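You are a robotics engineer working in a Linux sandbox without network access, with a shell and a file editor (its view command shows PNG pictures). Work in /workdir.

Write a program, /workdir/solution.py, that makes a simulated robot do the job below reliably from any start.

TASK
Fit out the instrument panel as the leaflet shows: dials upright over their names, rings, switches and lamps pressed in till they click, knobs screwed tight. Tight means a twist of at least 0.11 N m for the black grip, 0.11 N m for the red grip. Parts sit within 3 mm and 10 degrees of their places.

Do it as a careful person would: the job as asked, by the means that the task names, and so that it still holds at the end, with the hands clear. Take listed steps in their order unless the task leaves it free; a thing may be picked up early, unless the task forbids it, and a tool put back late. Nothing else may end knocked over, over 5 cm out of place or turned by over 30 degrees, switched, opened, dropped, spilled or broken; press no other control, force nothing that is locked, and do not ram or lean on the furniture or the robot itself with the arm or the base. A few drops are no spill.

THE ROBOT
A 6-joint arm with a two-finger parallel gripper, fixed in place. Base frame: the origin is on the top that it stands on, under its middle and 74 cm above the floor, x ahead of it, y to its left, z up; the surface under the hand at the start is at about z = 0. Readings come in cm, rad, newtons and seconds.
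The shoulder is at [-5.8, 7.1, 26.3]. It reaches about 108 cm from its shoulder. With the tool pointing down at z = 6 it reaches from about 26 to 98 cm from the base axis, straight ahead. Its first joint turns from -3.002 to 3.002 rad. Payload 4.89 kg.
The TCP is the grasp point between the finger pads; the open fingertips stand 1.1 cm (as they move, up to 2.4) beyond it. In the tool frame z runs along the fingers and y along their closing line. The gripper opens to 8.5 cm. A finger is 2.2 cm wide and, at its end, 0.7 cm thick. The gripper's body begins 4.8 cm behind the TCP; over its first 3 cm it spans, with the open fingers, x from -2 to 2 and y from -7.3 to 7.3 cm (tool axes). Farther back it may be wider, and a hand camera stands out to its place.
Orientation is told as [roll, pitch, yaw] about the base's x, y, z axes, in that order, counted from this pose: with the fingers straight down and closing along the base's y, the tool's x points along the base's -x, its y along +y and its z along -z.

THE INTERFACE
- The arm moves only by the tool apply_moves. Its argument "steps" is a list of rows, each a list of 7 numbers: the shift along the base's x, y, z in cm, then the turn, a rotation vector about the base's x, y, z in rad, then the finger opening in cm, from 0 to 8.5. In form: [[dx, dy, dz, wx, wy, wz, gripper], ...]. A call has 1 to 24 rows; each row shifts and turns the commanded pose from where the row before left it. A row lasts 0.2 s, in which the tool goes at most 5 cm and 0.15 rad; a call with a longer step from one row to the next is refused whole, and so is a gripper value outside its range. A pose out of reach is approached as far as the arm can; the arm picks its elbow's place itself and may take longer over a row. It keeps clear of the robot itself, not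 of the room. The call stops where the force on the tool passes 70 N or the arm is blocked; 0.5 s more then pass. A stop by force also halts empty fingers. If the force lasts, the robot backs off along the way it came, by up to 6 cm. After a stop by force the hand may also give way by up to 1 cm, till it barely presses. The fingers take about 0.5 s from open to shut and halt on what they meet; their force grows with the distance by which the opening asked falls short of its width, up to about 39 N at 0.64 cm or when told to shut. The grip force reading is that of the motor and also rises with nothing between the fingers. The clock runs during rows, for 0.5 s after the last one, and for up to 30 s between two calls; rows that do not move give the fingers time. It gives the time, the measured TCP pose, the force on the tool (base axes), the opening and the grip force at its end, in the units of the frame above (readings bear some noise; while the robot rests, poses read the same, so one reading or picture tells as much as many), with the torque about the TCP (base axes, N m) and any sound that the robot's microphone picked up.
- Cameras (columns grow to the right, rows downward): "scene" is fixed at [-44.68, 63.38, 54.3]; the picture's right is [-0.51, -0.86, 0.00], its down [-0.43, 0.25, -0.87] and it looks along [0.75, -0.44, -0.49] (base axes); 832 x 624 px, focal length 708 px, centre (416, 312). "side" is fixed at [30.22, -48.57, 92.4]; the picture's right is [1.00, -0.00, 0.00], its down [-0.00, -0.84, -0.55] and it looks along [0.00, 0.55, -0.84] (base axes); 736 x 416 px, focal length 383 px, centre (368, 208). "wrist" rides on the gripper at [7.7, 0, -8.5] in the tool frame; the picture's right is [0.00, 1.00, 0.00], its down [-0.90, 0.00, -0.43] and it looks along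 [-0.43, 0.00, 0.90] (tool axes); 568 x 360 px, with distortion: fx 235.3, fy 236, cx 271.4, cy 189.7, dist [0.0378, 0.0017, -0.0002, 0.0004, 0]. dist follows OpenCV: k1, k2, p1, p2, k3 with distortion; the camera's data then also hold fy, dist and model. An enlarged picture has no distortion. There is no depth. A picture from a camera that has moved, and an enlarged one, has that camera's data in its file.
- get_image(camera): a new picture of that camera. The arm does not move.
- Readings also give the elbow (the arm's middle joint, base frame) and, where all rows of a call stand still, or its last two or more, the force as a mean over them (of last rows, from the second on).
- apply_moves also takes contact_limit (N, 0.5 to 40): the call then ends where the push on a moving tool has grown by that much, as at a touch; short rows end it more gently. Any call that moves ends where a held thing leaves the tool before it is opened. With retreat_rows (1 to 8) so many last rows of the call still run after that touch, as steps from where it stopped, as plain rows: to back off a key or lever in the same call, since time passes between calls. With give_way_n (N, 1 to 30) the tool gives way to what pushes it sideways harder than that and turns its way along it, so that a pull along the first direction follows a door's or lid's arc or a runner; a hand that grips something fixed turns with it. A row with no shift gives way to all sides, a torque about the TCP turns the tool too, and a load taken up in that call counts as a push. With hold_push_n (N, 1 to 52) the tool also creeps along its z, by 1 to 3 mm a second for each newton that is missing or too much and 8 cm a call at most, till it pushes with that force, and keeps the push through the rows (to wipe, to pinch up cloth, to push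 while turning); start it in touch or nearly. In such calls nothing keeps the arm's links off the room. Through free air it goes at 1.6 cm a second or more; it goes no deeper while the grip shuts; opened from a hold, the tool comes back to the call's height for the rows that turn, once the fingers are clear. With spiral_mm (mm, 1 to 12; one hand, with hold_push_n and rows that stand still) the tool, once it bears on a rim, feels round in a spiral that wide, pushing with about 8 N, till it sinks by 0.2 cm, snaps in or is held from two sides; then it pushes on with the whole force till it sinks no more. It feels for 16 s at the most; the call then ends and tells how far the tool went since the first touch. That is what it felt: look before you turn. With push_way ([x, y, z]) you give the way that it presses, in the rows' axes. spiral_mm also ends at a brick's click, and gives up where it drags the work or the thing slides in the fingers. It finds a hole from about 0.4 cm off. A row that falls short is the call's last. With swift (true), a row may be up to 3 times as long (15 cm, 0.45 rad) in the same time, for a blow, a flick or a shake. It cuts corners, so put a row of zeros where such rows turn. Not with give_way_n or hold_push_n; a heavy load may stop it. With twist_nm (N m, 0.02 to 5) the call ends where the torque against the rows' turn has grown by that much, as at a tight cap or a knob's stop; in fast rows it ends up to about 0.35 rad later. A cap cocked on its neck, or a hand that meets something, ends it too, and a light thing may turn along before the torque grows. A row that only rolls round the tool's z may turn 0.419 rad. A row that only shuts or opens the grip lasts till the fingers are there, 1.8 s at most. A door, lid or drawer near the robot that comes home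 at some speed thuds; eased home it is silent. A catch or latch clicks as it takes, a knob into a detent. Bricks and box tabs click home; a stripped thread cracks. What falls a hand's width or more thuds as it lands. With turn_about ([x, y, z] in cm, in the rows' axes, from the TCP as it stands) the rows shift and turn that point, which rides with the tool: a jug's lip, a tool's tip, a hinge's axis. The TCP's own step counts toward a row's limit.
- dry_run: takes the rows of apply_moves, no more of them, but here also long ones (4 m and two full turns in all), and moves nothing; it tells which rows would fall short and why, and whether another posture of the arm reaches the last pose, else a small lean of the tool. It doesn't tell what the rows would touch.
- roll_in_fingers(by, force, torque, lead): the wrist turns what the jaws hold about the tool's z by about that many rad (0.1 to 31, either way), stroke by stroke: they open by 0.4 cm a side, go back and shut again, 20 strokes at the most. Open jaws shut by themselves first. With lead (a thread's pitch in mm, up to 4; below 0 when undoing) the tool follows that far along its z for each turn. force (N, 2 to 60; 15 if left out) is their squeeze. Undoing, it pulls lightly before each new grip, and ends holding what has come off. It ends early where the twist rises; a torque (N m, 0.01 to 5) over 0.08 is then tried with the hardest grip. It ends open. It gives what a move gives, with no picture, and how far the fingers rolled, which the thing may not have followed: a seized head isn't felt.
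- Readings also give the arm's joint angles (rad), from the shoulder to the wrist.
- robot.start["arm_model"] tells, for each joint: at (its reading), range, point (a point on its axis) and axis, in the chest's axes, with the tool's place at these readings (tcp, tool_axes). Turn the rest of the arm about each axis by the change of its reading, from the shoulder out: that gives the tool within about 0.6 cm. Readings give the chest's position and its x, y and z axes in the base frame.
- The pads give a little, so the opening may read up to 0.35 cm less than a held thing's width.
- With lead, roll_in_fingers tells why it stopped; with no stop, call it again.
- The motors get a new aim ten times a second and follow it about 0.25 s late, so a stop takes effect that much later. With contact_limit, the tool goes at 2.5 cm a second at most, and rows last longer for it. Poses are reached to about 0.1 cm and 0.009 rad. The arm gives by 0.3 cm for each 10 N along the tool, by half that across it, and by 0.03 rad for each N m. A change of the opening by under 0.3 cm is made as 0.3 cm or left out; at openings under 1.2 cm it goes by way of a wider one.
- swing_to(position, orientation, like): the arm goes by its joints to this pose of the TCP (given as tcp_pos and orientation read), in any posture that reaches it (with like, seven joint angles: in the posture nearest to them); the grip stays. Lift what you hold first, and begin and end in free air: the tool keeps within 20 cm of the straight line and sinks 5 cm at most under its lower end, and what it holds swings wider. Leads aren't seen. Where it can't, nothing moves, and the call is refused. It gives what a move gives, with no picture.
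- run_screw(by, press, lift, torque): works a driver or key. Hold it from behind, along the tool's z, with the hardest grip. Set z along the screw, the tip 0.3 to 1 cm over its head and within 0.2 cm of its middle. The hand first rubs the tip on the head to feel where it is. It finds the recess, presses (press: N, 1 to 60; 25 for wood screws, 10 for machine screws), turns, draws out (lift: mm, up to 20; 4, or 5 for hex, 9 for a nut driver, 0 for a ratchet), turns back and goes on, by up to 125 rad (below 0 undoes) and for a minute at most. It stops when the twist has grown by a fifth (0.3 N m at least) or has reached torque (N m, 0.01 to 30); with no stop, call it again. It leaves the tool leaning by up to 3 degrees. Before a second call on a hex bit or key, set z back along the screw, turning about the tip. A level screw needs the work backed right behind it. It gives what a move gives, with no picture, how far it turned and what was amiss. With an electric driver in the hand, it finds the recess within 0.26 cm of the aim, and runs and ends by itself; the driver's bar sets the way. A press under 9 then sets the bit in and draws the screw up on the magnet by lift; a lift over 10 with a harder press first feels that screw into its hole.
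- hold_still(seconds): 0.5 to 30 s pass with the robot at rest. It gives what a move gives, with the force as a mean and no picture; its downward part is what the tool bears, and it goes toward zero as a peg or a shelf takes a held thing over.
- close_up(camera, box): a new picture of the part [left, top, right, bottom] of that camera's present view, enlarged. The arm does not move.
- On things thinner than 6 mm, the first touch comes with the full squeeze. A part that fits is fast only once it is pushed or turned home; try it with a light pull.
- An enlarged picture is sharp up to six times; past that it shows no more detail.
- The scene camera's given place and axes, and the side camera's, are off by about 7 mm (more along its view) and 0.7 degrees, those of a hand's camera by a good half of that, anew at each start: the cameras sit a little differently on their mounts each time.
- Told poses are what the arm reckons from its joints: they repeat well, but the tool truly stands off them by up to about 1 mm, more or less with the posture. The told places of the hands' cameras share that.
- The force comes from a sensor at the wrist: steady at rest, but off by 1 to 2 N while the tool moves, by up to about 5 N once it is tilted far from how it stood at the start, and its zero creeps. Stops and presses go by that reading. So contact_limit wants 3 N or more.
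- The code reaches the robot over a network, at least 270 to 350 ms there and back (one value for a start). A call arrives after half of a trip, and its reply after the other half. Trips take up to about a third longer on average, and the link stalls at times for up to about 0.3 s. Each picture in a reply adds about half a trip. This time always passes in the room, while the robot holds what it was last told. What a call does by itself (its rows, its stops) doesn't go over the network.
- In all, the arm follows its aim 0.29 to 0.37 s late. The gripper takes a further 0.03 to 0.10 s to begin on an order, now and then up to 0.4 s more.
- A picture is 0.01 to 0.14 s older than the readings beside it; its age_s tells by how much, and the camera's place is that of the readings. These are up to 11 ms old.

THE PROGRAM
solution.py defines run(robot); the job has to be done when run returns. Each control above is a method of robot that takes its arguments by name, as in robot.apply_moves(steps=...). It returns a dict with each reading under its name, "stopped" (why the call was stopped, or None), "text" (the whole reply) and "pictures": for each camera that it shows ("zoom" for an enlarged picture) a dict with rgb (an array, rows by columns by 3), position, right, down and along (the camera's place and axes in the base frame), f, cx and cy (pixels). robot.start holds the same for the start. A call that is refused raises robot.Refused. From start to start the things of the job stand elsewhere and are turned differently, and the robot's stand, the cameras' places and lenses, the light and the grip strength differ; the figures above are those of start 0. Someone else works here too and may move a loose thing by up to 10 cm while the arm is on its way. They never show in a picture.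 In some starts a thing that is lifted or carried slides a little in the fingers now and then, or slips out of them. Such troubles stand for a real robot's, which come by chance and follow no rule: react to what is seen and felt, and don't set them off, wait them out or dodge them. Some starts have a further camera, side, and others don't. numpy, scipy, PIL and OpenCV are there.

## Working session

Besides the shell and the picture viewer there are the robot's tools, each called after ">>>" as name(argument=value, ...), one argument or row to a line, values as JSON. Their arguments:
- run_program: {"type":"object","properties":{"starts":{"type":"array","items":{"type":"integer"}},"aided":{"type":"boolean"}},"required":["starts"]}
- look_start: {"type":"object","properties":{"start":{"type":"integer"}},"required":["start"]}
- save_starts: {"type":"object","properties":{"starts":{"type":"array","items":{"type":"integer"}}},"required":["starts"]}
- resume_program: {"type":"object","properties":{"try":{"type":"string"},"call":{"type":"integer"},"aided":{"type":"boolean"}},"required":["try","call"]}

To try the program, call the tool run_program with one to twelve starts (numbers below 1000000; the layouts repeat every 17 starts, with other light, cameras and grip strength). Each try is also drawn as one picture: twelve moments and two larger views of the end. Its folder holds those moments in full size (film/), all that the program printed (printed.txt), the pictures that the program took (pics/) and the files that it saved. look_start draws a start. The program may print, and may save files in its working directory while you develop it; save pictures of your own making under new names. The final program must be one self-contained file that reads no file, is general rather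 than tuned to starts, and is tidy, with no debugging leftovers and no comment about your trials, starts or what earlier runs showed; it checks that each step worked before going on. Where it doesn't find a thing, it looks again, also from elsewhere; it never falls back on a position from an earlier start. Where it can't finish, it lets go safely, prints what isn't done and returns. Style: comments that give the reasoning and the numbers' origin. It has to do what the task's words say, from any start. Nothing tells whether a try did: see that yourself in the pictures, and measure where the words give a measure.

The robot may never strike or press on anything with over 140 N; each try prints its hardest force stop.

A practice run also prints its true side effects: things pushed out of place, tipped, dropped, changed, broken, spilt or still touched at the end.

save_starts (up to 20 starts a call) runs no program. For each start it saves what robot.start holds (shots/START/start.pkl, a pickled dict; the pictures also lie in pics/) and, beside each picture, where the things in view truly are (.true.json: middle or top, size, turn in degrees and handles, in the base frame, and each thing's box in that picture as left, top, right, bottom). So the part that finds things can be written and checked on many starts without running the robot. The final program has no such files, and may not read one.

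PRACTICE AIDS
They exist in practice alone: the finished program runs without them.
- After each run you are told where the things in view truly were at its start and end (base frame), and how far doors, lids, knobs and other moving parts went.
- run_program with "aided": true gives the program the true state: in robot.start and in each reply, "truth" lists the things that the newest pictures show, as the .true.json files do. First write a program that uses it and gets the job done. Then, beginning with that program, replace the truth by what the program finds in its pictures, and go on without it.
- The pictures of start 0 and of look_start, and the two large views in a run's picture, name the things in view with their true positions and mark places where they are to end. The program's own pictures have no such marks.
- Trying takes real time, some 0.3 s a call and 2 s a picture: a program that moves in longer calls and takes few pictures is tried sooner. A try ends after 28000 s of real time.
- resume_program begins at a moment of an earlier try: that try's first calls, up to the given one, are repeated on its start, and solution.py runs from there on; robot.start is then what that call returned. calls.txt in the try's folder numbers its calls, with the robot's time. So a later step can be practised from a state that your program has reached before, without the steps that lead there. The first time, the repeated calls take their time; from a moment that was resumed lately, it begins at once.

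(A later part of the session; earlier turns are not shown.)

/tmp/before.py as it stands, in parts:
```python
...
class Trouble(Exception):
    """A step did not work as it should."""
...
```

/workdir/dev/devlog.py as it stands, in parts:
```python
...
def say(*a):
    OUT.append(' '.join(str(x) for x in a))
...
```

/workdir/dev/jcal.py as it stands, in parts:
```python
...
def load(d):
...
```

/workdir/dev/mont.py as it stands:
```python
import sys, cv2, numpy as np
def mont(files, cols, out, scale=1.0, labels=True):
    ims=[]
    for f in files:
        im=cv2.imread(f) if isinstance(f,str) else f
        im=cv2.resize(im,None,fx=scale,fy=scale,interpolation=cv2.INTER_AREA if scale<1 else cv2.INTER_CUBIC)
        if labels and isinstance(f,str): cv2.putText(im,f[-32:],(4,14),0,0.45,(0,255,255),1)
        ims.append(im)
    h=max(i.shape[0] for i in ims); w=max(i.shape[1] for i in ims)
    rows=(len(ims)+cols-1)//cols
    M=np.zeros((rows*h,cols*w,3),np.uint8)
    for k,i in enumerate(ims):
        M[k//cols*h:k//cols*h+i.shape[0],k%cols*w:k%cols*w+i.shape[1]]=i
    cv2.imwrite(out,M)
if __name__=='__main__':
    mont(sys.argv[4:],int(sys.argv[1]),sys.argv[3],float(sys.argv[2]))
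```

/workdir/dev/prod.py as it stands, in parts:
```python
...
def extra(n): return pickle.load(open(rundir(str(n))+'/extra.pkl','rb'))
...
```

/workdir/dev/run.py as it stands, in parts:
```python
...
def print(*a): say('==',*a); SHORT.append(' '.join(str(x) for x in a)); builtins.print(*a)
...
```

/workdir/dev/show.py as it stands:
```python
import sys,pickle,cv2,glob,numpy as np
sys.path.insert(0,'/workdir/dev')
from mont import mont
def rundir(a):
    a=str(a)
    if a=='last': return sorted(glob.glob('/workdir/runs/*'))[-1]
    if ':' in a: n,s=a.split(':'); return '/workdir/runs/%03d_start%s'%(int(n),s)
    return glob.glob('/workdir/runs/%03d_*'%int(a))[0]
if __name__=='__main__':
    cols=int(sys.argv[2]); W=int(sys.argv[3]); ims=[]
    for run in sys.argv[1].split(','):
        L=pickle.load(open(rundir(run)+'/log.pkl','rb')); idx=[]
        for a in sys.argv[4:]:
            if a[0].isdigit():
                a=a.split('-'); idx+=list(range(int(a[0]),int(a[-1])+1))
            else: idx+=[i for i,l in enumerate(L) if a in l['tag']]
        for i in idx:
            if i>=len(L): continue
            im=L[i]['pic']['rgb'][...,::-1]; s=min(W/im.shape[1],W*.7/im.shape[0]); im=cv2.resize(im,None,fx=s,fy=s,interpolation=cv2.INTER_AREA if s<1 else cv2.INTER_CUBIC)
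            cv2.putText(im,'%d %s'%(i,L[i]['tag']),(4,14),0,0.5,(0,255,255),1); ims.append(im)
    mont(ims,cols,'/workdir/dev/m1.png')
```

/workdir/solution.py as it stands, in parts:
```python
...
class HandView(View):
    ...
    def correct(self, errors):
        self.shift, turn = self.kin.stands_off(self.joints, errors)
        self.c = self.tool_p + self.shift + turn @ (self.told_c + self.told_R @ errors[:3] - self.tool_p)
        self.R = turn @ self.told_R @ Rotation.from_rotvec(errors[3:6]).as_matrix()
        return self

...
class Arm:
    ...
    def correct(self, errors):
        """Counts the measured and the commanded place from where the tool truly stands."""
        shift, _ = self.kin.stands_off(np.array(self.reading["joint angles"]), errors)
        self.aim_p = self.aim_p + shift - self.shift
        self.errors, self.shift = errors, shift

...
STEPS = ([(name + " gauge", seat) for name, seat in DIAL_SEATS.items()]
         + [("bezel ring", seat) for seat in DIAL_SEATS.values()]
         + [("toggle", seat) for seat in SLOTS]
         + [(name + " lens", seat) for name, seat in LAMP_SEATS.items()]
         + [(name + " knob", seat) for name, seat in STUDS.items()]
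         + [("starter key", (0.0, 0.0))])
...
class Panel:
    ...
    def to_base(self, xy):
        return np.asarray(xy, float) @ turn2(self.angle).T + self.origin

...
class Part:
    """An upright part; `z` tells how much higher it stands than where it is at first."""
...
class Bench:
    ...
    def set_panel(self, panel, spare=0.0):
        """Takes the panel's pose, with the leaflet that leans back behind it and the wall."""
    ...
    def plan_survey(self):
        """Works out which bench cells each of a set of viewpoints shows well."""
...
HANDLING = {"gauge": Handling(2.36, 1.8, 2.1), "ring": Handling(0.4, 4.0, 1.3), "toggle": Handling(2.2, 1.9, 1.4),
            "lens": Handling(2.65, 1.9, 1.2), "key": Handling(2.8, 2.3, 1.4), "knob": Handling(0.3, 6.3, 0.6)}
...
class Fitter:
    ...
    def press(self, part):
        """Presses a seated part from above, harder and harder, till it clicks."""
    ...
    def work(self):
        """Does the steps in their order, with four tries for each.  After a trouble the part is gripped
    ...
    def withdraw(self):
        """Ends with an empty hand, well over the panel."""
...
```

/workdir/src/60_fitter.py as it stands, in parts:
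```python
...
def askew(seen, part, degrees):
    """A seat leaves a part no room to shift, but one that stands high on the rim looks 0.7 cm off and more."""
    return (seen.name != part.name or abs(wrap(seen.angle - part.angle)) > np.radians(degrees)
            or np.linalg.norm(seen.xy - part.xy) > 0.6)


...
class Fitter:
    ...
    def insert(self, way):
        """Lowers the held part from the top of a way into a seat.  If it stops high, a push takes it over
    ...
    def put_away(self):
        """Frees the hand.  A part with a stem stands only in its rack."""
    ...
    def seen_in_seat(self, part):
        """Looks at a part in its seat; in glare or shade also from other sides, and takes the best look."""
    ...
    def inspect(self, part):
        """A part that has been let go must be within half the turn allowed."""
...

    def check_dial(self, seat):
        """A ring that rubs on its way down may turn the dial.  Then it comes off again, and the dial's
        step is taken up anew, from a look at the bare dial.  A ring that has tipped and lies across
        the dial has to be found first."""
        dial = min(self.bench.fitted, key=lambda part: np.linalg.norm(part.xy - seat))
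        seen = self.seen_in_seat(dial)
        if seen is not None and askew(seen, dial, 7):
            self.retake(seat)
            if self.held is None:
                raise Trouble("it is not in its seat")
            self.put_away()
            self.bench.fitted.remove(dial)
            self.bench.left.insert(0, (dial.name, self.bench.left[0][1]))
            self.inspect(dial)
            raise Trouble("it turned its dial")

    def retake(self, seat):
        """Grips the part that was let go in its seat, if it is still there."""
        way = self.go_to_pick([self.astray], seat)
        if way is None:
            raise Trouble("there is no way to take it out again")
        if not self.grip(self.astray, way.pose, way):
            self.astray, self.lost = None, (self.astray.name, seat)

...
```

```bash
cd /workdir && sed -n 1,400p src/20_arm.py | grep -n "class Arm" ; awk '/^class Arm/,0' src/20_arm.py; sed -n 295,303p runs/046_start10211/calls.txt | cut -c1-200
```

```text
153:class Arm:
class Arm:
    """Moves the tool to absolute poses and keeps the latest readings."""

    def __init__(self, robot):
        self.robot, self.reading = robot, robot.start
        self.kin = Kinematics(robot.start)
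        self.gap = min(OPEN, robot.start["finger_gap"])
        self.errors, self.shift = np.zeros(len(ERROR_SIZES)), np.zeros(3)
        self.aim_p, self.aim_R = self.p, self.R
        self.heard = ""
        camera = View(robot.start["pictures"]["wrist"])
        self.camera_at = self.R.T @ (camera.c - self.p)
        self.camera_axes = self.R.T @ camera.R

    @property
    def p(self):
        return np.array(self.reading["tcp_pos"], float) + self.shift

    @property
    def R(self):
        return tool_axes(self.reading["orientation"])

    @property
    def force(self):
        return np.array(self.reading.get("mean force", self.reading["contact_force"]), float)

    @property
    def width(self):
        return self.reading["finger_gap"]

    @property
    def posture(self):
        return USUAL if self.reading["joint angles"][5] > 0 else FLIPPED

    @property
    def pose(self):
        """The commanded pose."""
        heading = np.arctan2(-self.aim_R[0, 1], self.aim_R[1, 1])
        lean = np.arctan2(self.aim_R[2, 0], -self.aim_R[2, 2])
        return Pose(self.aim_p, heading, lean)

    def ask(self, name, **arguments):
        try:
            return getattr(self.robot, name)(**arguments)
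        except self.robot.Refused as refusal:
            raise Trouble(f"{name} was refused ({refusal})") from None

    def call(self, name, **arguments):
        reply = self.ask(name, **arguments)
        self.reading = reply
        self.heard += reply["text"]
        self.correct(self.errors)
        return reply

    def correct(self, errors):
        """Counts the measured and the commanded place from where the tool truly stands."""
        shift, _ = self.kin.stands_off(np.array(self.reading["joint angles"]), errors)
        self.aim_p = self.aim_p + shift - self.shift
        self.errors, self.shift = errors, shift

    def resync(self):
        self.aim_p, self.aim_R = self.p, self.R

    def rows(self, rows, **options):
        """Runs rows of any number; True if they all ran as asked.

        Rows count from the commanded pose, which the replies don't tell, so it is tracked here.
        Under load it lies beyond the measured one by the arm's give: 0.3 cm for 10 N along the
        tool.  A reading in free air that is off by more than the arm's accuracy resets it."""
        for first in range(0, len(rows), ROWS):
            part = np.array(rows[first:first + ROWS], float)
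            before = self.aim_p
            reply = self.call("apply_moves", steps=part.tolist(), **options)
            self.gap = part[-1, 6]
            self.aim_p = self.aim_p + part[:, :3].sum(0)
            for row in part:
                self.aim_R = Rotation.from_rotvec(row[3:6]).as_matrix() @ self.aim_R
            if "on the row's line" in reply["text"] and not part[:, 3:6].any() and part[:, :3].any():
                way = (self.aim_p - before) / np.linalg.norm(self.aim_p - before)
                self.aim_p = before + way * ((self.p - before) @ way)
            elif reply["stopped"] or "out of reach" in reply["text"]:
                self.resync()
            elif "hold_push_n" in options:
                self.aim_p = self.p - [0, 0, 0.03 * self.force[2]]
            elif np.linalg.norm(self.force) < 3 and not part[-1, :6].any():
                if np.linalg.norm(self.p - self.aim_p) > 0.16:
                    self.aim_p = self.p
                if Rotation.from_matrix(self.R @ self.aim_R.T).magnitude() > 0.016:
                    self.aim_R = self.R
            if reply["stopped"] or "out of reach" in reply["text"]:
                return False
        return True

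    def in_reach(self, route, then=(), gap=None):
        """Asks the robot whether it can follow a route, thinned out to fit one call, and then more poses."""
        picks = np.unique(np.linspace(len(route) - 1, 0, min(len(route), ROWS - len(then))).round().astype(int))
        rows, p, R = [], self.aim_p, self.aim_R
        for pose in [route[i] for i in picks] + list(then):
            rows.append([*(pose.p - p), *Rotation.from_matrix(pose.R @ R.T).as_rotvec(),
                         self.gap if gap is None else gap])
            p, R = pose.p, pose.R
        return "fall short" not in self.ask("dry_run", steps=np.array(rows).tolist())["text"]

    def rows_through(self, poses, gap=None, step=ROW_SHIFT):
        """Rows from the commanded pose through the given poses, each leg a straight line."""
        gap = self.gap if gap is None else gap
        rows, p, R = [], self.aim_p, self.aim_R
        for pose in poses:
            shift, turn = pose.p - p, Rotation.from_matrix(pose.R @ R.T).as_rotvec()
            count = int(max(1, np.ceil(np.linalg.norm(shift) / step), np.ceil(np.linalg.norm(turn) / ROW_TURN)))
            rows += [[*(shift / count), *(turn / count), gap]] * count
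            p, R = pose.p, pose.R
        return rows

    def still(self, count=1, gap=None):
        return [[0, 0, 0, 0, 0, 0, self.gap if gap is None else gap]] * count

    def go(self, *poses, gap=None, step=ROW_SHIFT, rest=1, **options):
        return self.rows(self.rows_through(poses, gap, step) + self.still(rest, gap), **options)

    def jaws(self, gap):
        self.rows(self.still(3, gap))

    def settle(self, pose, within=0.035):
        """Goes to a pose close by, and takes out what the joints' friction leaves over."""
        self.go(pose)
        for _ in range(2):
            miss = pose.p - self.p
            if not within < np.linalg.norm(miss[:2]) < 0.5:
                break
            self.rows([[miss[0], miss[1], 0, 0, 0, 0, self.gap]] + self.still())

    def view_from(self, pose):
        """The hand camera as it would stand at a pose, without a picture."""
        right, down, along = (pose.R @ self.camera_axes).T
        return HandView(dict(self.robot.start["pictures"]["wrist"],
                             position=pose.p - self.shift + pose.R @ self.camera_at,
                             right=right, down=down, along=along), self)

    def look(self, around=None):
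        """A picture from the hand camera; enlarged to hold the given points, if any."""
        if around is None:
            return HandView(self.ask("get_image", camera="wrist")["pictures"]["wrist"], self)
        whole = self.view_from(self.pose)
        uv = np.clip(whole.project(around).reshape(-1, 2), 0, whole.size)
        # The picture keeps its shape, and gains no detail past six times.
        half = whole.size * np.clip((np.ptp(uv, axis=0) / whole.size).max(), 1 / 6, 0.9) / 2
        middle = np.clip((uv.min(0) + uv.max(0)) / 2, half, whole.size - half)
        box = [int(round(v)) for v in (*(middle - half), *(middle + half))]
        return HandView(self.ask("close_up", camera="wrist", box=box)["pictures"]["zoom"], self)
295 517.3 s apply_moves
296 519.3 s apply_moves
297 520.6 s apply_moves
298 522.8 s apply_moves
299 524.2 s apply_moves
300 524.5 s close_up
301 525.0 s dry_run
302 527.6 s apply_moves
303 527.9 s close_up
```

```bash
cd /workdir && python3 - <<'E'
p='src/60_fitter.py'; s=open(p).read()
old=s[s.index("    def check_dial"):s.index("    def retake")]
new='''    def check_dial(self, seat):
        """A ring that rubs on its way down may turn the dial.  Then it comes off again, and the dial's
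        step is taken up anew, from a look at the bare dial.  A ring that has tipped and lies across
        the dial has to be found first."""
        dial = min(self.bench.fitted, key=lambda part: np.linalg.norm(part.xy - seat))
        seen = self.seen_in_seat(dial)
        if seen is not None and askew(seen, dial, 7):
            self.retake(seat)
            if self.held is None:
                raise Trouble("it is not in its seat")
            self.put_away()
            self.bench.fitted.remove(dial)
            self.bench.left.insert(0, (dial.name, self.bench.left[0][1]))
            self.inspect(dial)
            raise Trouble("it turned its dial")

'''
if 'has to be found first' not in s: open(p,'w').write(s.replace(old,new))
E
diff bak/src_039/60_fitter.py src/60_fitter.py; cat dev/probe.py; cat dev/exp14.py | head -60; grep -n "^class Panel" -A25 src/30_panel.py; grep -n "^STEPS" -B12 -A8 src/*.py | cut -c1-170; sed -n 1,45p src/20_arm.py | grep -n "start" ; ls shots | head -30
```

```text
492c492,493
<         step is taken up anew."""
---
>         step is taken up anew, from a look at the bare dial.  A ring that has tipped and lies across
>         the dial has to be found first."""
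497,499c498,500
<             if self.held is not None:
<                 self.put_away()
<             self.astray = seen
---
>             if self.held is None:
>                 raise Trouble("it is not in its seat")
>             self.put_away()
501a503
>             self.inspect(dial)
def run(robot):
    print([l for l in robot.start["text"].split("\n") if not l.startswith(("joint","chest","elbow","orient"))])

# endwise grips: natural at two layouts, forced elsewhere
FORCE=[False]; SEEN=set()
_gtp=Fitter.go_to_pick
def go_to_pick(s,parts,seat):
    p=parts[0]
    if FORCE[0] and p.fallen and not p.endwise and abs(p.R[2,2])<0.35 and s.bench.left[0] not in SEEN:
        SEEN.add(s.bench.left[0]); note('  forced endwise'); return None
    w=_gtp(s,parts,seat)
    if p.endwise: note('  endwise',w and (round(w.part.width,2),(w.part.hold-w.part.middle).round(2),w.pose.lean))
    return w
Fitter.go_to_pick=go_to_pick
_w=Fitter.work
def work2(s):
    o=s.bench.panel.origin
    if min(np.linalg.norm(o-q) for q in ([30.85,16.65],[55,-28.56]))>1:
        FORCE[0]=True; s.bench.left=s.bench.left[10:]; PROB.update(toggle=1,lens=1,knob=1,key=1)
    _w(s)
Fitter.work=work2
spy(Fitter,'lay',after=lambda s,r,w,p: note('  laid',s.held is None,w.pose.p.round(1)))
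spy(Fitter,'grip',after=lambda s,r,part,pose,way: part.endwise and note('  endwise grip',r,s.arm.width))
55:class Panel:
56-    def __init__(self, origin, angle):
57-        self.origin, self.angle = np.array(origin, float), float(angle)
58-
59-    def to_base(self, xy):
60-        return np.asarray(xy, float) @ turn2(self.angle).T + self.origin
61-
62-    def from_base(self, xy):
63-        return (np.asarray(xy, float)[..., :2] - self.origin) @ turn2(self.angle)
64-
65-
66-def align_edges(view, panel, points, normals):
67-    """Where the panel's edge points lie in one picture.  Tries all the shifts, turns and sizes that
68-    a rough pose and an uncalibrated camera leave open, so as not to settle on a neighbouring edge."""
69-    field = edge_field(plan_view(view, panel.origin, 24.0, 0.08, PANEL_TOP, 0.12), 0.08, 0.5)
70-    shifts = level_grid((0, 0), 2.1, 0.15).reshape(-1, 1, 2)
71-    trials = []
72-    for angle in panel.angle + np.linspace(-0.06, 0.06, 7):
73-        ways = unit(2 * (np.arctan2(normals[::2, 1], normals[::2, 0]) + angle))
74-        for size in np.linspace(0.94, 1.06, 7):
75-            placed = size * points @ turn2(angle).T
76-            scores = (sample(field, (placed[::2] + shifts + 24.0) / 0.08) * ways).sum((1, 2))
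77-            trials.append((scores.max(), panel.origin + placed + shifts[scores.argmax()]))
78-    return max(trials, key=lambda trial: trial[0])[1]
79-
80-
src/30_panel.py-5-# ---------------------------------------------------------------------------------------------
src/30_panel.py-6-
src/30_panel.py-7-# The panel's drawing, measured from pictures: x to the reader's right, y up, from the keyhole.
src/30_panel.py-8-PANEL_TOP, STUD_TOP = 3.9, 6.85
src/30_panel.py-9-DIAL_SEATS = {"fuel": (-13.7, 0.2), "speed": (-7.8, 6.0), "horizon": (0.0, 7.2),
src/30_panel.py-10-              "altitude": (7.8, 6.0), "engine": (13.7, 0.2)}
src/30_panel.py-11-DIAL_HOLE = 2.11
src/30_panel.py-12-LAMP_SEATS = {"red": (-4.5, 0.0), "green": (4.5, 0.0)}
src/30_panel.py-13-STUDS = {"black": (-10.5, -5.5), "red": (10.5, -5.5)}
src/30_panel.py-14-SLOTS = [(-4.5, -5.02), (0.0, -5.02), (4.5, -5.02)]
src/30_panel.py-15-SLOT_HALF = (0.64, 0.94)
src/30_panel.py-16-# The leaflet's steps in their order: which part goes where on the panel.
src/30_panel.py:17:STEPS = ([(name + " gauge", seat) for name, seat in DIAL_SEATS.items()]
src/30_panel.py-18-         + [("bezel ring", seat) for seat in DIAL_SEATS.values()]
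src/30_panel.py-19-         + [("toggle", seat) for seat in SLOTS]
src/30_panel.py-20-         + [(name + " lens", seat) for name, seat in LAMP_SEATS.items()]
src/30_panel.py-21-         + [(name + " knob", seat) for name, seat in STUDS.items()]
src/30_panel.py-22-         + [("starter key", (0.0, 0.0))])
src/30_panel.py-23-PANEL_OUTLINE = np.r_[[[18.0, -7.9]], unit(np.linspace(0, np.pi, 19)) * [18.0, 11.6], [[-18.0, -7.9]]]
src/30_panel.py-24-
src/30_panel.py-25-
25:    def __init__(self, start):
26:        model = start["arm_model"]
27:        chest = np.array(start["chest position"])
0
1
10
11
12
13
14
15
16
2
3
4
5
6
7
8
9
```

```bash
cd /workdir && cat > dev/mkresume.py <<'E'
"""Practice build that takes up a logged try right after a ring was let go: mkresume.py RUNDIR PIC STEP"""
import sys,pickle,glob,numpy as np
d,pic,step=sys.argv[1],int(sys.argv[2]),int(sys.argv[3])
L=pickle.load(open(d+'/log.pkl','rb')); X=pickle.load(open(d+'/extra.pkl','rb'))
src=''.join(open(f).read() for f in sorted(glob.glob('/workdir/src/*.py')))+open('/workdir/dev/devlog.py').read()
src+='''
def run(robot):
    say(sorted(robot.start), sorted(robot.start.get("pictures",{})))
    if "wrist" not in robot.start.get("pictures",{}):
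        robot.start["pictures"]=robot.get_image(camera="wrist")["pictures"]
    f=Fitter(robot); b=f.bench
    f.arm.correct(np.array(%r)); b.white=np.array(%r); b.set_panel(Panel(%r,%r)); b.plan_survey()
    b.left=list(STEPS[%d:10])
    b.fitted=[Part(n,b.panel.to_base(xy),b.panel.angle,1.0,HANDLING[n.split()[-1]].rise) for n,xy in STEPS[:%d]]
    name,xy=b.left[0]; seat=b.panel.to_base(xy)
    f.astray=Part(name,seat,b.panel.angle,0.4,4.0)
    try:
        try: f.check_dial(seat); f.press(f.astray); b.left.pop(0)
        except Trouble: pass
        f.work()
    except Trouble as t: print("Stopped",t)
    finally: f.withdraw(); print("left",b.wanted)
'''%(L[pic]['errors'].tolist(),np.array(X['white']).tolist(),X['panel'][0].tolist(),float(X['panel'][1]),step,step)
src+=open('/workdir/dev/run.py').read()
open('/workdir/solution.py','w').write(src)
E
python3 dev/mkresume.py runs/046_start10211 38 8 && python3 -c "import solution" && head -3 runs/046_start10211/calls.txt
```

```text
1 1.4 s apply_moves
2 2.7 s dry_run
3 6.2 s apply_moves
```

>>> resume_program(
  try="046_start10211",
  call=299,
  aided=true,
)

```text
start 10211: the program ran to its end; ended at 2401 s after 768 calls; force stops 1, the hardest at 70 N; side effects: none; picture: runs/047_start10211/film.png
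truly, at the start (base frame, cm): fuel gauge middle [34.7, 72.8, 1.7], turned -50.0 degrees; speed gauge middle [16.9, 64.7, 1.7], turned -116.0 degrees; horizon gauge middle [36.5, 80.2, 1.7], turned -93.0 degrees; altitude gauge middle [21.8, 95.1, 1.7], turned -29.0 degrees; engine gauge middle [18.7, 78.0, 1.7], turned -92.0 degrees; starter key middle [43.5, 18.0, 2.6], turned -90.0 degrees; bezel ring middle [15.7, 32.9, 0.8], turned -57.0 degrees; bezel ring middle [25.1, 21.5, 0.8], turned -60.0 degrees; bezel ring middle [35.3, 3.1, 0.8], turned -85.0 degrees; bezel ring middle [45.1, 33.6, 0.8], turned -117.0 degrees; bezel ring middle [37.6, 24.4, 0.8], turned -83.0 degrees; toggle middle [43.5, 86.5, 2.6], turned -90.0 degrees; toggle middle [43.5, 82.0, 2.6], turned -90.0 degrees; toggle middle [43.5, 77.5, 2.6], turned -90.0 degrees; red lens middle [43.5, 13.5, 2.4], turned -90.0 degrees; green lens middle [43.5, 22.5, 2.4], turned -90.0 degrees
truly, at the end (base frame, cm): fuel gauge middle [33.7, 63.7, 3.5], turned -90.0 degrees; speed gauge middle [39.5, 57.8, 3.5], turned -89.0 degrees; horizon gauge middle [40.7, 50.1, 3.5], turned -90.0 degrees; altitude gauge middle [39.5, 42.3, 3.5], turned -90.0 degrees; engine gauge middle [33.8, 36.3, 3.5], turned -91.0 degrees; starter key middle [43.5, 18.0, 2.6], turned -90.0 degrees; bezel ring middle [39.5, 57.8, 4.8], turned -8.0 degrees; bezel ring middle [39.5, 42.2, 4.8], turned -32.0 degrees; bezel ring middle [48.7, 46.0, 0.8], turned 73.0 degrees; bezel ring middle [40.7, 50.0, 4.8], turned -72.0 degrees; bezel ring middle [33.7, 63.7, 4.8], turned -83.0 degrees; toggle middle [43.5, 86.5, 2.6], turned -90.0 degrees; toggle middle [43.5, 82.0, 2.6], turned -90.0 degrees; toggle middle [43.5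, 77.5, 2.6], turned -90.0 degrees; red lens middle [43.5, 13.5, 2.4], turned -90.0 degrees; green lens middle [43.5, 22.5, 2.4], turned -90.0 degrees
Stopped it was not found
left ['bezel ring']
```

```bash
cd /workdir && cat runs/047_start10211/short.txt | cut -c1-170 | head -120; grep -n "70 N\|passed\|force" runs/047_start10211/trace.txt | grep -v "changed by as much" | head
```

```text
  check fuel gauge [-0.26  0.09] -144.2 0.37
  check fuel gauge [-0.26 -0.09] -143.4 0.38
  check fuel gauge [0.   0.49] -162.0 0.39
  check fuel gauge [ 0.09 -0.3 ] -138.7 0.45
  !! press it did not click
bezel ring 551.7 1 #20
  grip False lean 0.0 posture 1 gap 6.88
  fallen bezel ring 4 3 12 [40.5 42.3  5.4] tilt 18 score 0.66 true ([40.5, 42.3, 5.6], 18)
  fallen bezel ring 7 3 3 [40.5 42.3  5.4] tilt 17 score 0.72 true ([40.5, 42.3, 5.6], 18)
  grip False lean 0.0 posture 1 gap 6.88
  fallen bezel ring 10 3 12 [39.7 42.2  4.6] tilt 1 score 0.46 true []
  fallen bezel ring 13 3 3 [39.7 42.2  4.6] tilt 1 score 0.36 true []
  fallen bezel ring 10 3 11 [33.9 36.4  4.7] tilt 2 score 0.46 true []
  fallen bezel ring 16 3 3 [33.5 36.3  4.6] tilt 0 score 0.37 true []
  fallen bezel ring 10 3 10 [41.7 46.1  8.7] tilt 139 score 0.29 true []
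  fallen bezel ring 19 3 11 [42.8 53.1  8.2] tilt 137 score 0.34 true []
  fallen bezel ring 22 3 3 [42.1 53.1 11.2] tilt 47 score 0.36 true []
  fallen bezel ring 19 3 10 [43.  46.9  8.7] tilt 36 score 0.31 true []
  fallen bezel ring 25 3 3 [41.2 50.1  6.3] tilt 20 score 0.29 true ([40.7, 50.0, 4.8], 0)
  fallen bezel ring 19 3 9 [40.6 58.4  6.3] tilt 43 score 0.29 true ([39.5, 57.8, 4.8], 0)
  fallen bezel ring 28 3 10 [44.4 22.6  2.8] tilt 104 score 0.30 true []
  fallen bezel ring 31 3 3 [45.8 19.7  5.1] tilt 93 score 0.41 true []
  fallen bezel ring 28 3 9 [41.6 36.9 10.3] tilt 37 score 0.24 true []
  fallen bezel ring 34 3 12 [28.4 45.9  6.5] tilt 124 score 0.24 true []
  fallen bezel ring 37 3 11 [25.4 21.7  0.9] tilt 3 score 0.47 true ([25.1, 21.5, 0.8], 0)
  fallen bezel ring 40 3 3 [25.1 21.6  0.7] tilt 0 score 0.59 true ([25.1, 21.5, 0.8], 0)
  seen bezel ring [-0.01  0.01] 0.0 0.44
  grip True lean -0.2 posture 1 gap 5.52
  in 0.16 [-0.04 -0.01]  
  check altitude gauge [ 0.05 -0.05] -79.3 0.67
  put away 5.52
  check fuel gauge [0.42 1.07] -135.5 0.42
  check altitude gauge [0. 0.] -79.4 0.93
  !! check_dial it sits askew
  !! fit it sits askew
altitude gauge 1110.8 1 #213
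  in 0.00 [0.05 0.02]  
  check altitude gauge [0.05 0.  ] -0.4 0.67
bezel ring 1165.6 1 #238
  seen bezel ring [0.02 0.02] 0.0 0.46
  in 0.13 [0. 0.]  
  check altitude gauge [0.05 0.  ] -0.4 0.65
  pressed 37
bezel ring 1221.5 1 #272
  seen bezel ring [-0.73  0.81] 0.0 0.09
  seen bezel ring [-0.25 -0.05] 0.0 0.23
  seen bezel ring [ 0.45 -0.99] 0.0 0.07
  seen bezel ring [1.05 0.53] 0.0 0.08
  seen bezel ring [0.76 0.12] 0.0 0.11
  seen bezel ring [0.81 0.2 ] 0.0 0.11
  seen bezel ring [0.89 0.22] 0.0 0.05
  seen bezel ring [0.75 0.79] 0.0 0.04
  !! fit it could not be gripped
bezel ring 1375.8 1 #364
  seen bezel ring [-0.51  0.19] 0.0 0.13
  seen bezel ring [-0.29  0.78] 0.0 0.08
  seen bezel ring [-0.2   0.36] 0.0 0.15
  seen bezel ring [-0.06 -0.21] 0.0 0.24
  grip False lean 0.2 posture 1 gap 6.88
  seen bezel ring [ 0.   -0.01] 0.0 0.20
  seen bezel ring [0.04 0.03] 0.0 0.20
  seen bezel ring [0.31 1.21] 0.0 0.14
  seen bezel ring [0.31 0.03] 0.0 0.15
  !! fit it could not be gripped
bezel ring 1554.9 1 #459
  search 1 False 1
  !! fit it was not found
bezel ring 1658.8 1 #510
  fallen bezel ring 134 3 12 [41.6 50.2  6.1] tilt 36 score 0.37 true ([40.7, 50.0, 4.8], 0)
  fallen bezel ring 137 3 3 [41.8 50.1  5.6] tilt 22 score 0.29 true ([40.7, 50.0, 4.8], 0)
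  fallen bezel ring 134 3 11 [40.  57.   6.3] tilt 6 score 0.28 true ([39.5, 57.8, 4.8], 0)
  fallen bezel ring 140 3 12 [33.3 57.3  6.3] tilt 42 score 0.17 true []
  fallen bezel ring 143 3 11 [39.9 57.8  6.3] tilt 26 score 0.32 true ([39.5, 57.8, 4.8], 0)
  fallen bezel ring 146 3 3 [40.4 57.7  6.1] tilt 5 score 0.31 true ([39.5, 57.8, 4.8], 0)
  fallen bezel ring 143 3 10 [38.8 54.3 10.1] tilt 141 score 0.31 true []
  fallen bezel ring 149 3 3 [41.3 50.   6.3] tilt 9 score 0.32 true ([40.7, 50.0, 4.8], 0)
  fallen bezel ring 143 3 9 [39.1 42.2  6.4] tilt 10 score 0.30 true ([39.5, 42.2, 4.8], 0)
  fallen bezel ring 152 3 12 [33.7 64.   6.3] tilt 17 score 0.31 true ([33.7, 63.7, 4.8], 0)
  fallen bezel ring 155 3 3 [34.3 63.6  6.2] tilt 6 score 0.29 true ([33.7, 63.7, 4.8], 0)
  fallen bezel ring 152 3 11 [31.2 66.4  7. ] tilt 118 score 0.25 true []
  fallen bezel ring 158 3 12 [34.  36.1  4.9] tilt 6 score 0.42 true []
  fallen bezel ring 161 3 3 [33.5 36.1  4.9] tilt 7 score 0.38 true []
  fallen bezel ring 158 3 11 [23.9 44.1  6. ] tilt 66 score 0.35 true []
  fallen bezel ring 164 3 3 [24.7 43.3  6.7] tilt 97 score 0.29 true []
  fallen bezel ring 158 3 10 [24.9 41.6 10.1] tilt 78 score 0.25 true []
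  fallen bezel ring 167 3 10 [49.  59.2  8.6] tilt 134 score 0.26 true []
  fallen bezel ring 170 3 11 [39.2 42.7  7.3] tilt 26 score 0.28 true ([39.5, 42.2, 4.8], 0)
  fallen bezel ring 179 3 1 [21.2 39.4  5.8] tilt 133 score 0.34 true []
  fallen bezel ring 182 3 3 [22.5 40.6  8. ] tilt 123 score 0.23 true []
  fallen bezel ring 179 3 1 [21.2 39.4  5.8] tilt 133 score 0.34 true []
  fallen bezel ring 185 3 3 [22.4 40.6  7.4] tilt 122 score 0.23 true []
  fallen bezel ring 179 3 1 [21.2 39.4  5.8] tilt 133 score 0.34 true []
  fallen bezel ring 188 3 3 [23.6 37.6  2.8] tilt 62 score 0.23 true []
  seen bezel ring [0.8  0.89] 0.0 0.02
  seen bezel ring [1.11 0.39] 0.0 0.11
  seen bezel ring [ 1.05 -0.41] 0.0 0.10
  search 1 False 0
  !! fit it was not found
Stopped it was not found
left ['bezel ring']
1:['arm_model', 'chest axes', 'chest position', 'contact_force', 'elbow', 'finger_gap', 'ft_torque', 'gripper_force', 'joint angles', "joints allow a turn about the tool's z of", 'orientation', 'pictures', 'stopped', 'tcp_pos', 'text', 'time_s', 'truth'] []
52:    >> stopped in row 1: the force on the tool passed its limit at 70 N (the readings are from after the stop); the commanded pose is now the measured one
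```

```bash
cd /workdir && sed -n 14,62p runs/047_start10211/trace.txt | cut -c1-230; grep -n "pic .* close_look" runs/047_start10211/trace.txt | awk '{print $3}' | tr '\n' ' '
```

```text
#15 apply g/follow t 544.4 p [39.52, 42.34, 11.22] o [0.004, 0.006, -1.594] F [-0.6, -0.4, 0.2] T [0.06, -0.08, 0.01] gap 4.2 0.1 
#16 apply g/settle t 545.7 p [39.61, 42.39, 8.9] o [0.004, 0.006, -1.594] F [-0.3, -0.2, 0.6] T [0.03, -0.03, 0.01] gap 4.2 0.0 
#17 apply g/settle t 547.1 p [39.52, 42.32, 8.92] o [0.004, 0.006, -1.594] F [-0.3, -0.3, 0.1] T [0.05, -0.04, 0.01] gap 4.2 0.1 
#18 apply g/settle t 548.5 p [39.52, 42.32, 8.91] o [0.004, 0.006, -1.594] F [-0.5, -0.3, 0.3] T [0.04, -0.06, 0.0] gap 4.2 0.0 
#19 apply g/touch_down t 550.3 p [39.67, 42.3, 8.75] o [0.004, 0.006, -1.594] F [-0.8, -0.6, 0.7] T [0.07, -0.12, 0.01] gap 4.24 0.5 {'contact_limit': 5}
    >> stopped in row 5: the force on the tool changed by as much as was asked
#20 apply g/rise t 551.7 p [39.54, 42.32, 11.23] o [0.0, 0.003, -1.593] F [-0.6, -0.5, -0.3] T [0.06, -0.09, -0.02] gap 4.2 0.1 
==   !! press it did not click
== bezel ring 551.7 1 #20
#23 apply g/follow t 553.9 p [39.49, 42.26, 11.58] o [0.005, -0.003, -1.573] F [-0.2, -0.8, 0.1] T [0.11, -0.02, -0.01] gap 8.48 0.1 
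#24 apply g/grip t 555.6 p [39.49, 42.27, 11.57] o [0.003, -0.003, -1.573] F [-0.29, -0.67, 0.15] T [0.07, -0.04, -0.01] gap 6.88 0.1 
#25 apply g/grip t 561.0 p [39.53, 42.33, 7.18] o [0.005, -0.002, -1.578] F [-0.4, -0.9, 2.1] T [0.09, -0.15, -0.02] gap 6.92 0.5 {'contact_limit': 7}
    >> stopped in row 23: the force on the tool changed by as much as was asked
#26 apply g/jaws t 562.6 p [39.55, 42.33, 7.19] o [0.003, -0.002, -1.578] F [-0.35, -1.08, 1.52] T [0.12, -0.13, -0.02] gap 6.92 1.1 
#27 apply g/back_out t 564.2 p [39.47, 42.3, 11.58] o [-0.009, 0.0, -1.569] F [-0.89, -1.0, 0.23] T [0.11, -0.08, -0.02] gap 6.88 0.0 
==   grip False lean 0.0 posture 1 gap 6.88
#29 apply g/follow t 566.1 p [39.46, 46.33, 14.41] o [-0.009, 0.0, -1.569] F [-0.3, -0.6, 0.1] T [0.09, -0.05, -0.01] gap 8.48 0.0 
   [pic 4 views_round]
#32 apply g/follow t 571.4 p [36.01, 40.4, 14.44] o [-0.007, -0.003, 0.529] F [0.1, -0.6, -0.1] T [0.07, 0.03, 0.0] gap 8.48 0.2 
   [pic 5 views_round]
#35 apply g/follow t 576.8 p [42.88, 40.42, 14.41] o [-0.005, -0.004, 2.627] F [-0.7, -0.8, 0.2] T [0.11, -0.1, -0.01] gap 8.48 0.0 
   [pic 6 views_round]
==   fallen bezel ring 4 3 12 [40.5 42.3  5.4] tilt 18 score 0.66 true ([40.5, 42.3, 5.6], 18)
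#38 apply g/follow t 597.2 p [43.98, 40.27, 17.47] o [-0.005, -0.004, 2.625] F [-0.2, -0.2, 0.2] T [0.02, -0.01, -0.01] gap 8.48 0.0 
   [pic 7 views_round]
#41 apply g/follow t 603.9 p [41.32, 44.9, 17.46] o [-0.007, 0.0, -0.515] F [0.1, -0.6, 0.7] T [0.09, 0.0, -0.01] gap 8.48 0.1 
#42 apply g/follow t 606.7 p [40.5, 46.43, 17.41] o [-0.009, -0.002, -1.565] F [-0.3, -0.6, 0.6] T [0.09, -0.04, 0.0] gap 8.48 0.0 
   [pic 8 views_round]
#45 apply g/follow t 612.1 p [36.95, 40.37, 17.4] o [-0.005, -0.004, 0.525] F [0.2, -0.2, 0.7] T [0.04, 0.05, -0.01] gap 8.48 0.1 
   [pic 9 views_round]
==   fallen bezel ring 7 3 3 [40.5 42.3  5.4] tilt 17 score 0.72 true ([40.5, 42.3, 5.6], 18)
#49 apply g/follow t 624.8 p [40.54, 42.28, 12.36] o [-0.009, 0.002, 0.005] F [-0.7, -0.8, 0.5] T [0.11, -0.09, 0.0] gap 8.48 0.1 
#50 apply g/grip t 626.6 p [40.53, 42.28, 12.37] o [-0.007, 0.0, 0.007] F [-0.75, -0.7, 0.24] T [0.05, -0.11, 0.0] gap 6.88 0.1 
#51 apply g/grip t 632.3 p [40.57, 42.29, 6.91] o [-0.007, 0.0, 0.007] F [-0.9, -0.7, 1.1] T [0.1, -0.12, 0.01] gap 6.88 0.0 {'contact_limit': 7}
#52 apply g/settle t 633.8 p [40.57, 42.29, 6.92] o [-0.007, 0.0, 0.007] F [-0.5, -0.6, 0.9] T [0.08, -0.07, 0.01] gap 6.88 0.1 
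#53 apply g/settle t 635.1 p [40.59, 42.45, 6.92] o [-0.007, 0.0, 0.007] F [-0.5, -1.0, 1.1] T [0.15, -0.08, 0.01] gap 6.88 0.0 
#54 apply g/settle t 636.5 p [40.67, 42.28, 6.92] o [-0.007, 0.0, 0.007] F [-0.4, -0.7, 0.7] T [0.1, -0.05, 0.0] gap 6.88 0.1 
#55 apply g/jaws t 637.6 p [40.61, 42.24, 6.87] o [-0.005, 0.002, 0.007] F [-4.57, -1.94, 9.82] T [0.08, -0.05, 0.01] gap 5.88 0.0 
    >> stopped in row 1: the force on the tool passed its limit at 70 N (the readings are from after the stop); the commanded pose is now the measured one
#56 apply g/jaws t 639.4 p [40.61, 42.25, 6.9] o [-0.003, 0.0, 0.007] F [-0.58, -0.56, 0.95] T [0.04, -0.07, 0.0] gap 6.88 0.0 
#57 apply g/back_out t 641.1 p [40.69, 42.42, 12.36] o [-0.005, 0.002, -0.002] F [-0.86, -0.6, 0.53] T [0.08, -0.08, -0.02] gap 6.88 0.1 
==   grip False lean 0.0 posture 1 gap 6.88
#59 apply g/follow t 643.1 p [36.59, 42.41, 14.49] o [-0.005, 0.0, -0.002] F [-0.2, -0.5, 0.5] T [0.1, -0.03, 0.0] gap 8.52 0.2 
   [pic 10 views_round]
#62 apply g/follow t 648.4 p [42.48, 38.9, 14.48] o [-0.001, -0.005, 2.093] F [-0.5, -0.5, 0.6] T [0.05, -0.07, -0.01] gap 8.52 0.0 
   [pic 11 views_round]
#65 apply g/follow t 655.0 p [42.47, 44.1, 14.49] o [-0.005, 0.002, -1.051] F [-0.3, -1.1, 0.4] T [0.14, -0.04, 0.0] gap 8.52 0.1 
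#66 apply g/follow t 657.8 p [42.48, 45.91, 14.52] o [-0.005, -0.001, -2.1] F [-0.4, -1.0, 0.6] T [0.15, -0.06, 0.0] gap 8.52 0.0 
   [pic 12 views_round]
0 1 2 3 45 46 47 48 49 51 52 69 71 73 76 78 80 82 85 102 104 106 108 110 113 115 117 193 196 199 
```

```bash
cd /workdir && python3 dev/show.py 47:10211 4 420 4-15
```

```text
(no output)
```

View /workdir/dev/m1.png

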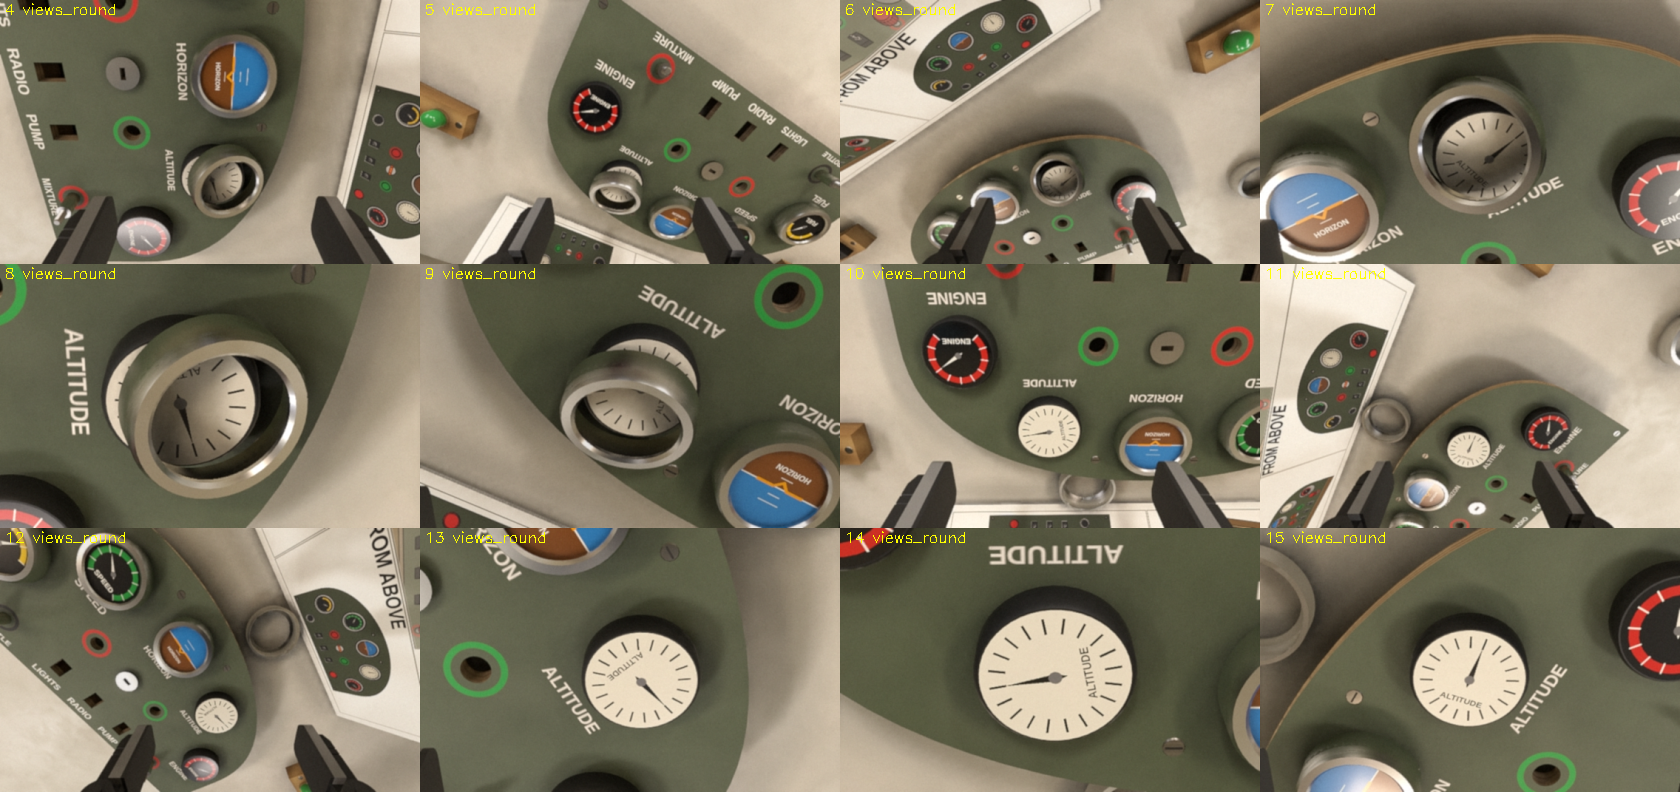

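```bash
cd /workdir && grep -h "^bezel ring" runs/03[3-9]*/short.txt runs/04[0-6]*/short.txt | wc -l; for f in runs/03[3-9]*/short.txt runs/04[0-6]*/short.txt; do awk -v f=$f '/^[a-z]/{k=$1} k=="bezel" && /shove|spiral|caught|!!|grip False|DROP/{printf "%s",(p?"":"\n"substr(f,6,14))" |"$0; p=1; next} p&&/  in /{printf " |%s",$0; p=0}' $f; done | sed 's/  */ /g' | cut -c1-260; echo; echo; grep -h "  in " runs/046*/short.txt | awk '{print $2}' | sort -n | tr '\n' ' '
```

```text
201

033_start5/sho | !! grip it was lost in lifting | !! fit it was lost in lifting
034_start1/sho | DROP at [39.3 17.7 9.1] | !! fit dropped | in 0.15 [ 0.02 -0.02] 
034_start1/sho | DROP at [ 35.9 -14.2 11.3] | !! fit dropped | in 0.10 [ 0.03 -0.02] 
034_start1/sho | DROP at [22.4 -4.5 11.8] | !! grip it was lost in lifting | !! fit it was lost in lifting | in 0.13 [ 0.02 -0.02] 
034_start13/sh | DROP at [39.1 -9.9 11.6] | !! grip it was lost in lifting | !! fit it was lost in lifting | in 0.15 [-0.01 0.02] 
034_start13/sh | DROP at [30. -4.1 11.7] | !! fit dropped | shove from z 7.71 | spiral from z 7.71 | caught False | !! insert it did not go into its seat | !! fit it did not go into its seat | shove from z 7.50 | spiral from z 7.49 | caught False | !! insert i
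034_start7/sho | DROP at [21.1 26.4 9.1] | !! fit dropped | in 0.14 [ 0.01 -0.02] 
035_start7005/ | !! fit the way was cut short | in 0.12 [ 0.02 -0.01] 
035_start7006/ | shove from z 8.31 | spiral from z 7.84 | in 0.11 [0. 0.1] 
037_start10/sh | DROP at [34.4 5.9 11.8] | !! grip it was lost in lifting | !! fit it was lost in lifting | in 0.19 [0.03 0.02] 
037_start10/sh | DROP at [25. 23.4 11.4] | !! fit dropped | in 0.19 [-0. 0.] 
037_start14/sh | DROP at [33.7 43.8 9.1] | !! fit dropped | in 0.14 [0. 0.] 
037_start14/sh | DROP at [33.4 10.7 11.7] | !! fit dropped | in 0.12 [ 0.04 -0.02] 
037_start3/sho | DROP at [ 17.9 -30.9 11.5] | !! grip it was lost in lifting | !! fit it was lost in lifting | in 0.15 [ 0.02 -0.07] 
037_start4/sho | DROP at [34.6 2.2 11.4] | !! fit dropped | in 0.10 [0.02 0.01] 
037_start4/sho | DROP at [39.6 2.2 11.2] | !! fit dropped | in 0.22 [-0. 0.] 
038_start0/sho | DROP at [47.1 1.6 11.5] | !! grip it was lost in lifting | !! fit it was lost in lifting | in 0.11 [-0.07 0.03] 
038_start0/sho | DROP at [48.3 3. 11.6] | !! grip it was lost in lifting | !! fit it was lost in lifting | in 0.14 [-0.05 0.03] 
038_start3/sho | DROP at [ 30.9 -30.2 11.5] | !! grip it was lost in lifting | !! fit it was lost in lifting | in 0.17 [0.08 0. ] 
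038_start3/sho | DROP at [ 40.9 -30.6 11.6] | !! fit dropped | shove from z 8.06 | spiral from z 7.63 | in 0.22 [0.1 0.03] 
046_start10202 | grip False lean 0.0 posture 1 gap 6.92 | in 0.17 [ 0.03 -0.04] 
046_start10206 | shove from z 7.71 | in 0.17 [-0.04 -0.09] 
046_start10211 | shove from z 7.29 | in 0.35 [ 0.02 -0.01] 
046_start10211 | grip False lean 0.0 posture 1 gap 6.8 | !! check_dial it turned its dial | !! fit it turned its dial


-0.04 -0.04 -0.04 -0.04 -0.04 -0.03 -0.03 -0.02 -0.02 -0.02 -0.02 -0.02 -0.02 -0.02 -0.01 -0.01 -0.01 -0.01 -0.01 -0.01 -0.01 -0.01 -0.01 -0.01 -0.01 -0.01 -0.01 -0.01 -0.01 0.00 0.00 0.00 0.00 0.00 0.00 0.00 0.00 0.00 0.01 0.01 0.01 0.01 0.01 0.02 0.02 0.02 0.02 0.02 0.02 0.02 0.02 0.02 0.02 0.02 0.02 0.02 0.02 0.02 0.02 0.02 0.02 0.02 0.03 0.04 0.05 0.06 0.06 0.06 0.06 0.06 0.07 0.08 0.08 0.09 0.09 0.10 0.10 0.10 0.10 0.10 0.11 0.11 0.11 0.11 0.11 0.11 0.11 0.11 0.11 0.11 0.12 0.12 0.12 0.12 0.12 0.12 0.12 0.12 0.12 0.12 0.12 0.12 0.12 0.12 0.12 0.12 0.12 0.12 0.12 0.12 0.12 0.12 0.12 0.12 0.12 0.12 0.12 0.12 0.13 0.13 0.13 0.13 0.13 0.13 0.13 0.13 0.13 0.13 0.13 0.13 0.13 0.13 0.13 0.13 0.13 0.13 0.13 0.13 0.13 0.13 0.13 0.13 0.13 0.13 0.13 0.13 0.14 0.14 0.14 0.14 0.14 0.14 0.14 0.14 0.14 0.14 0.14 0.14 0.14 0.14 0.14 0.14 0.14 0.14 0.14 0.14 0.14 0.14 0.14 0.14 0.14 0.14 0.15 0.15 0.15 0.15 0.15 0.15 0.15 0.15 0.15 0.15 0.15 0.15 0.15 0.15 0.15 0.15 0.15 0.16 0.16 0.16 0.17 0.17 0.17 0.17 0.18 0.18 0.19 0.19 0.19 0.33 0.33 0.35 0.39 0.39 0.62 
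```

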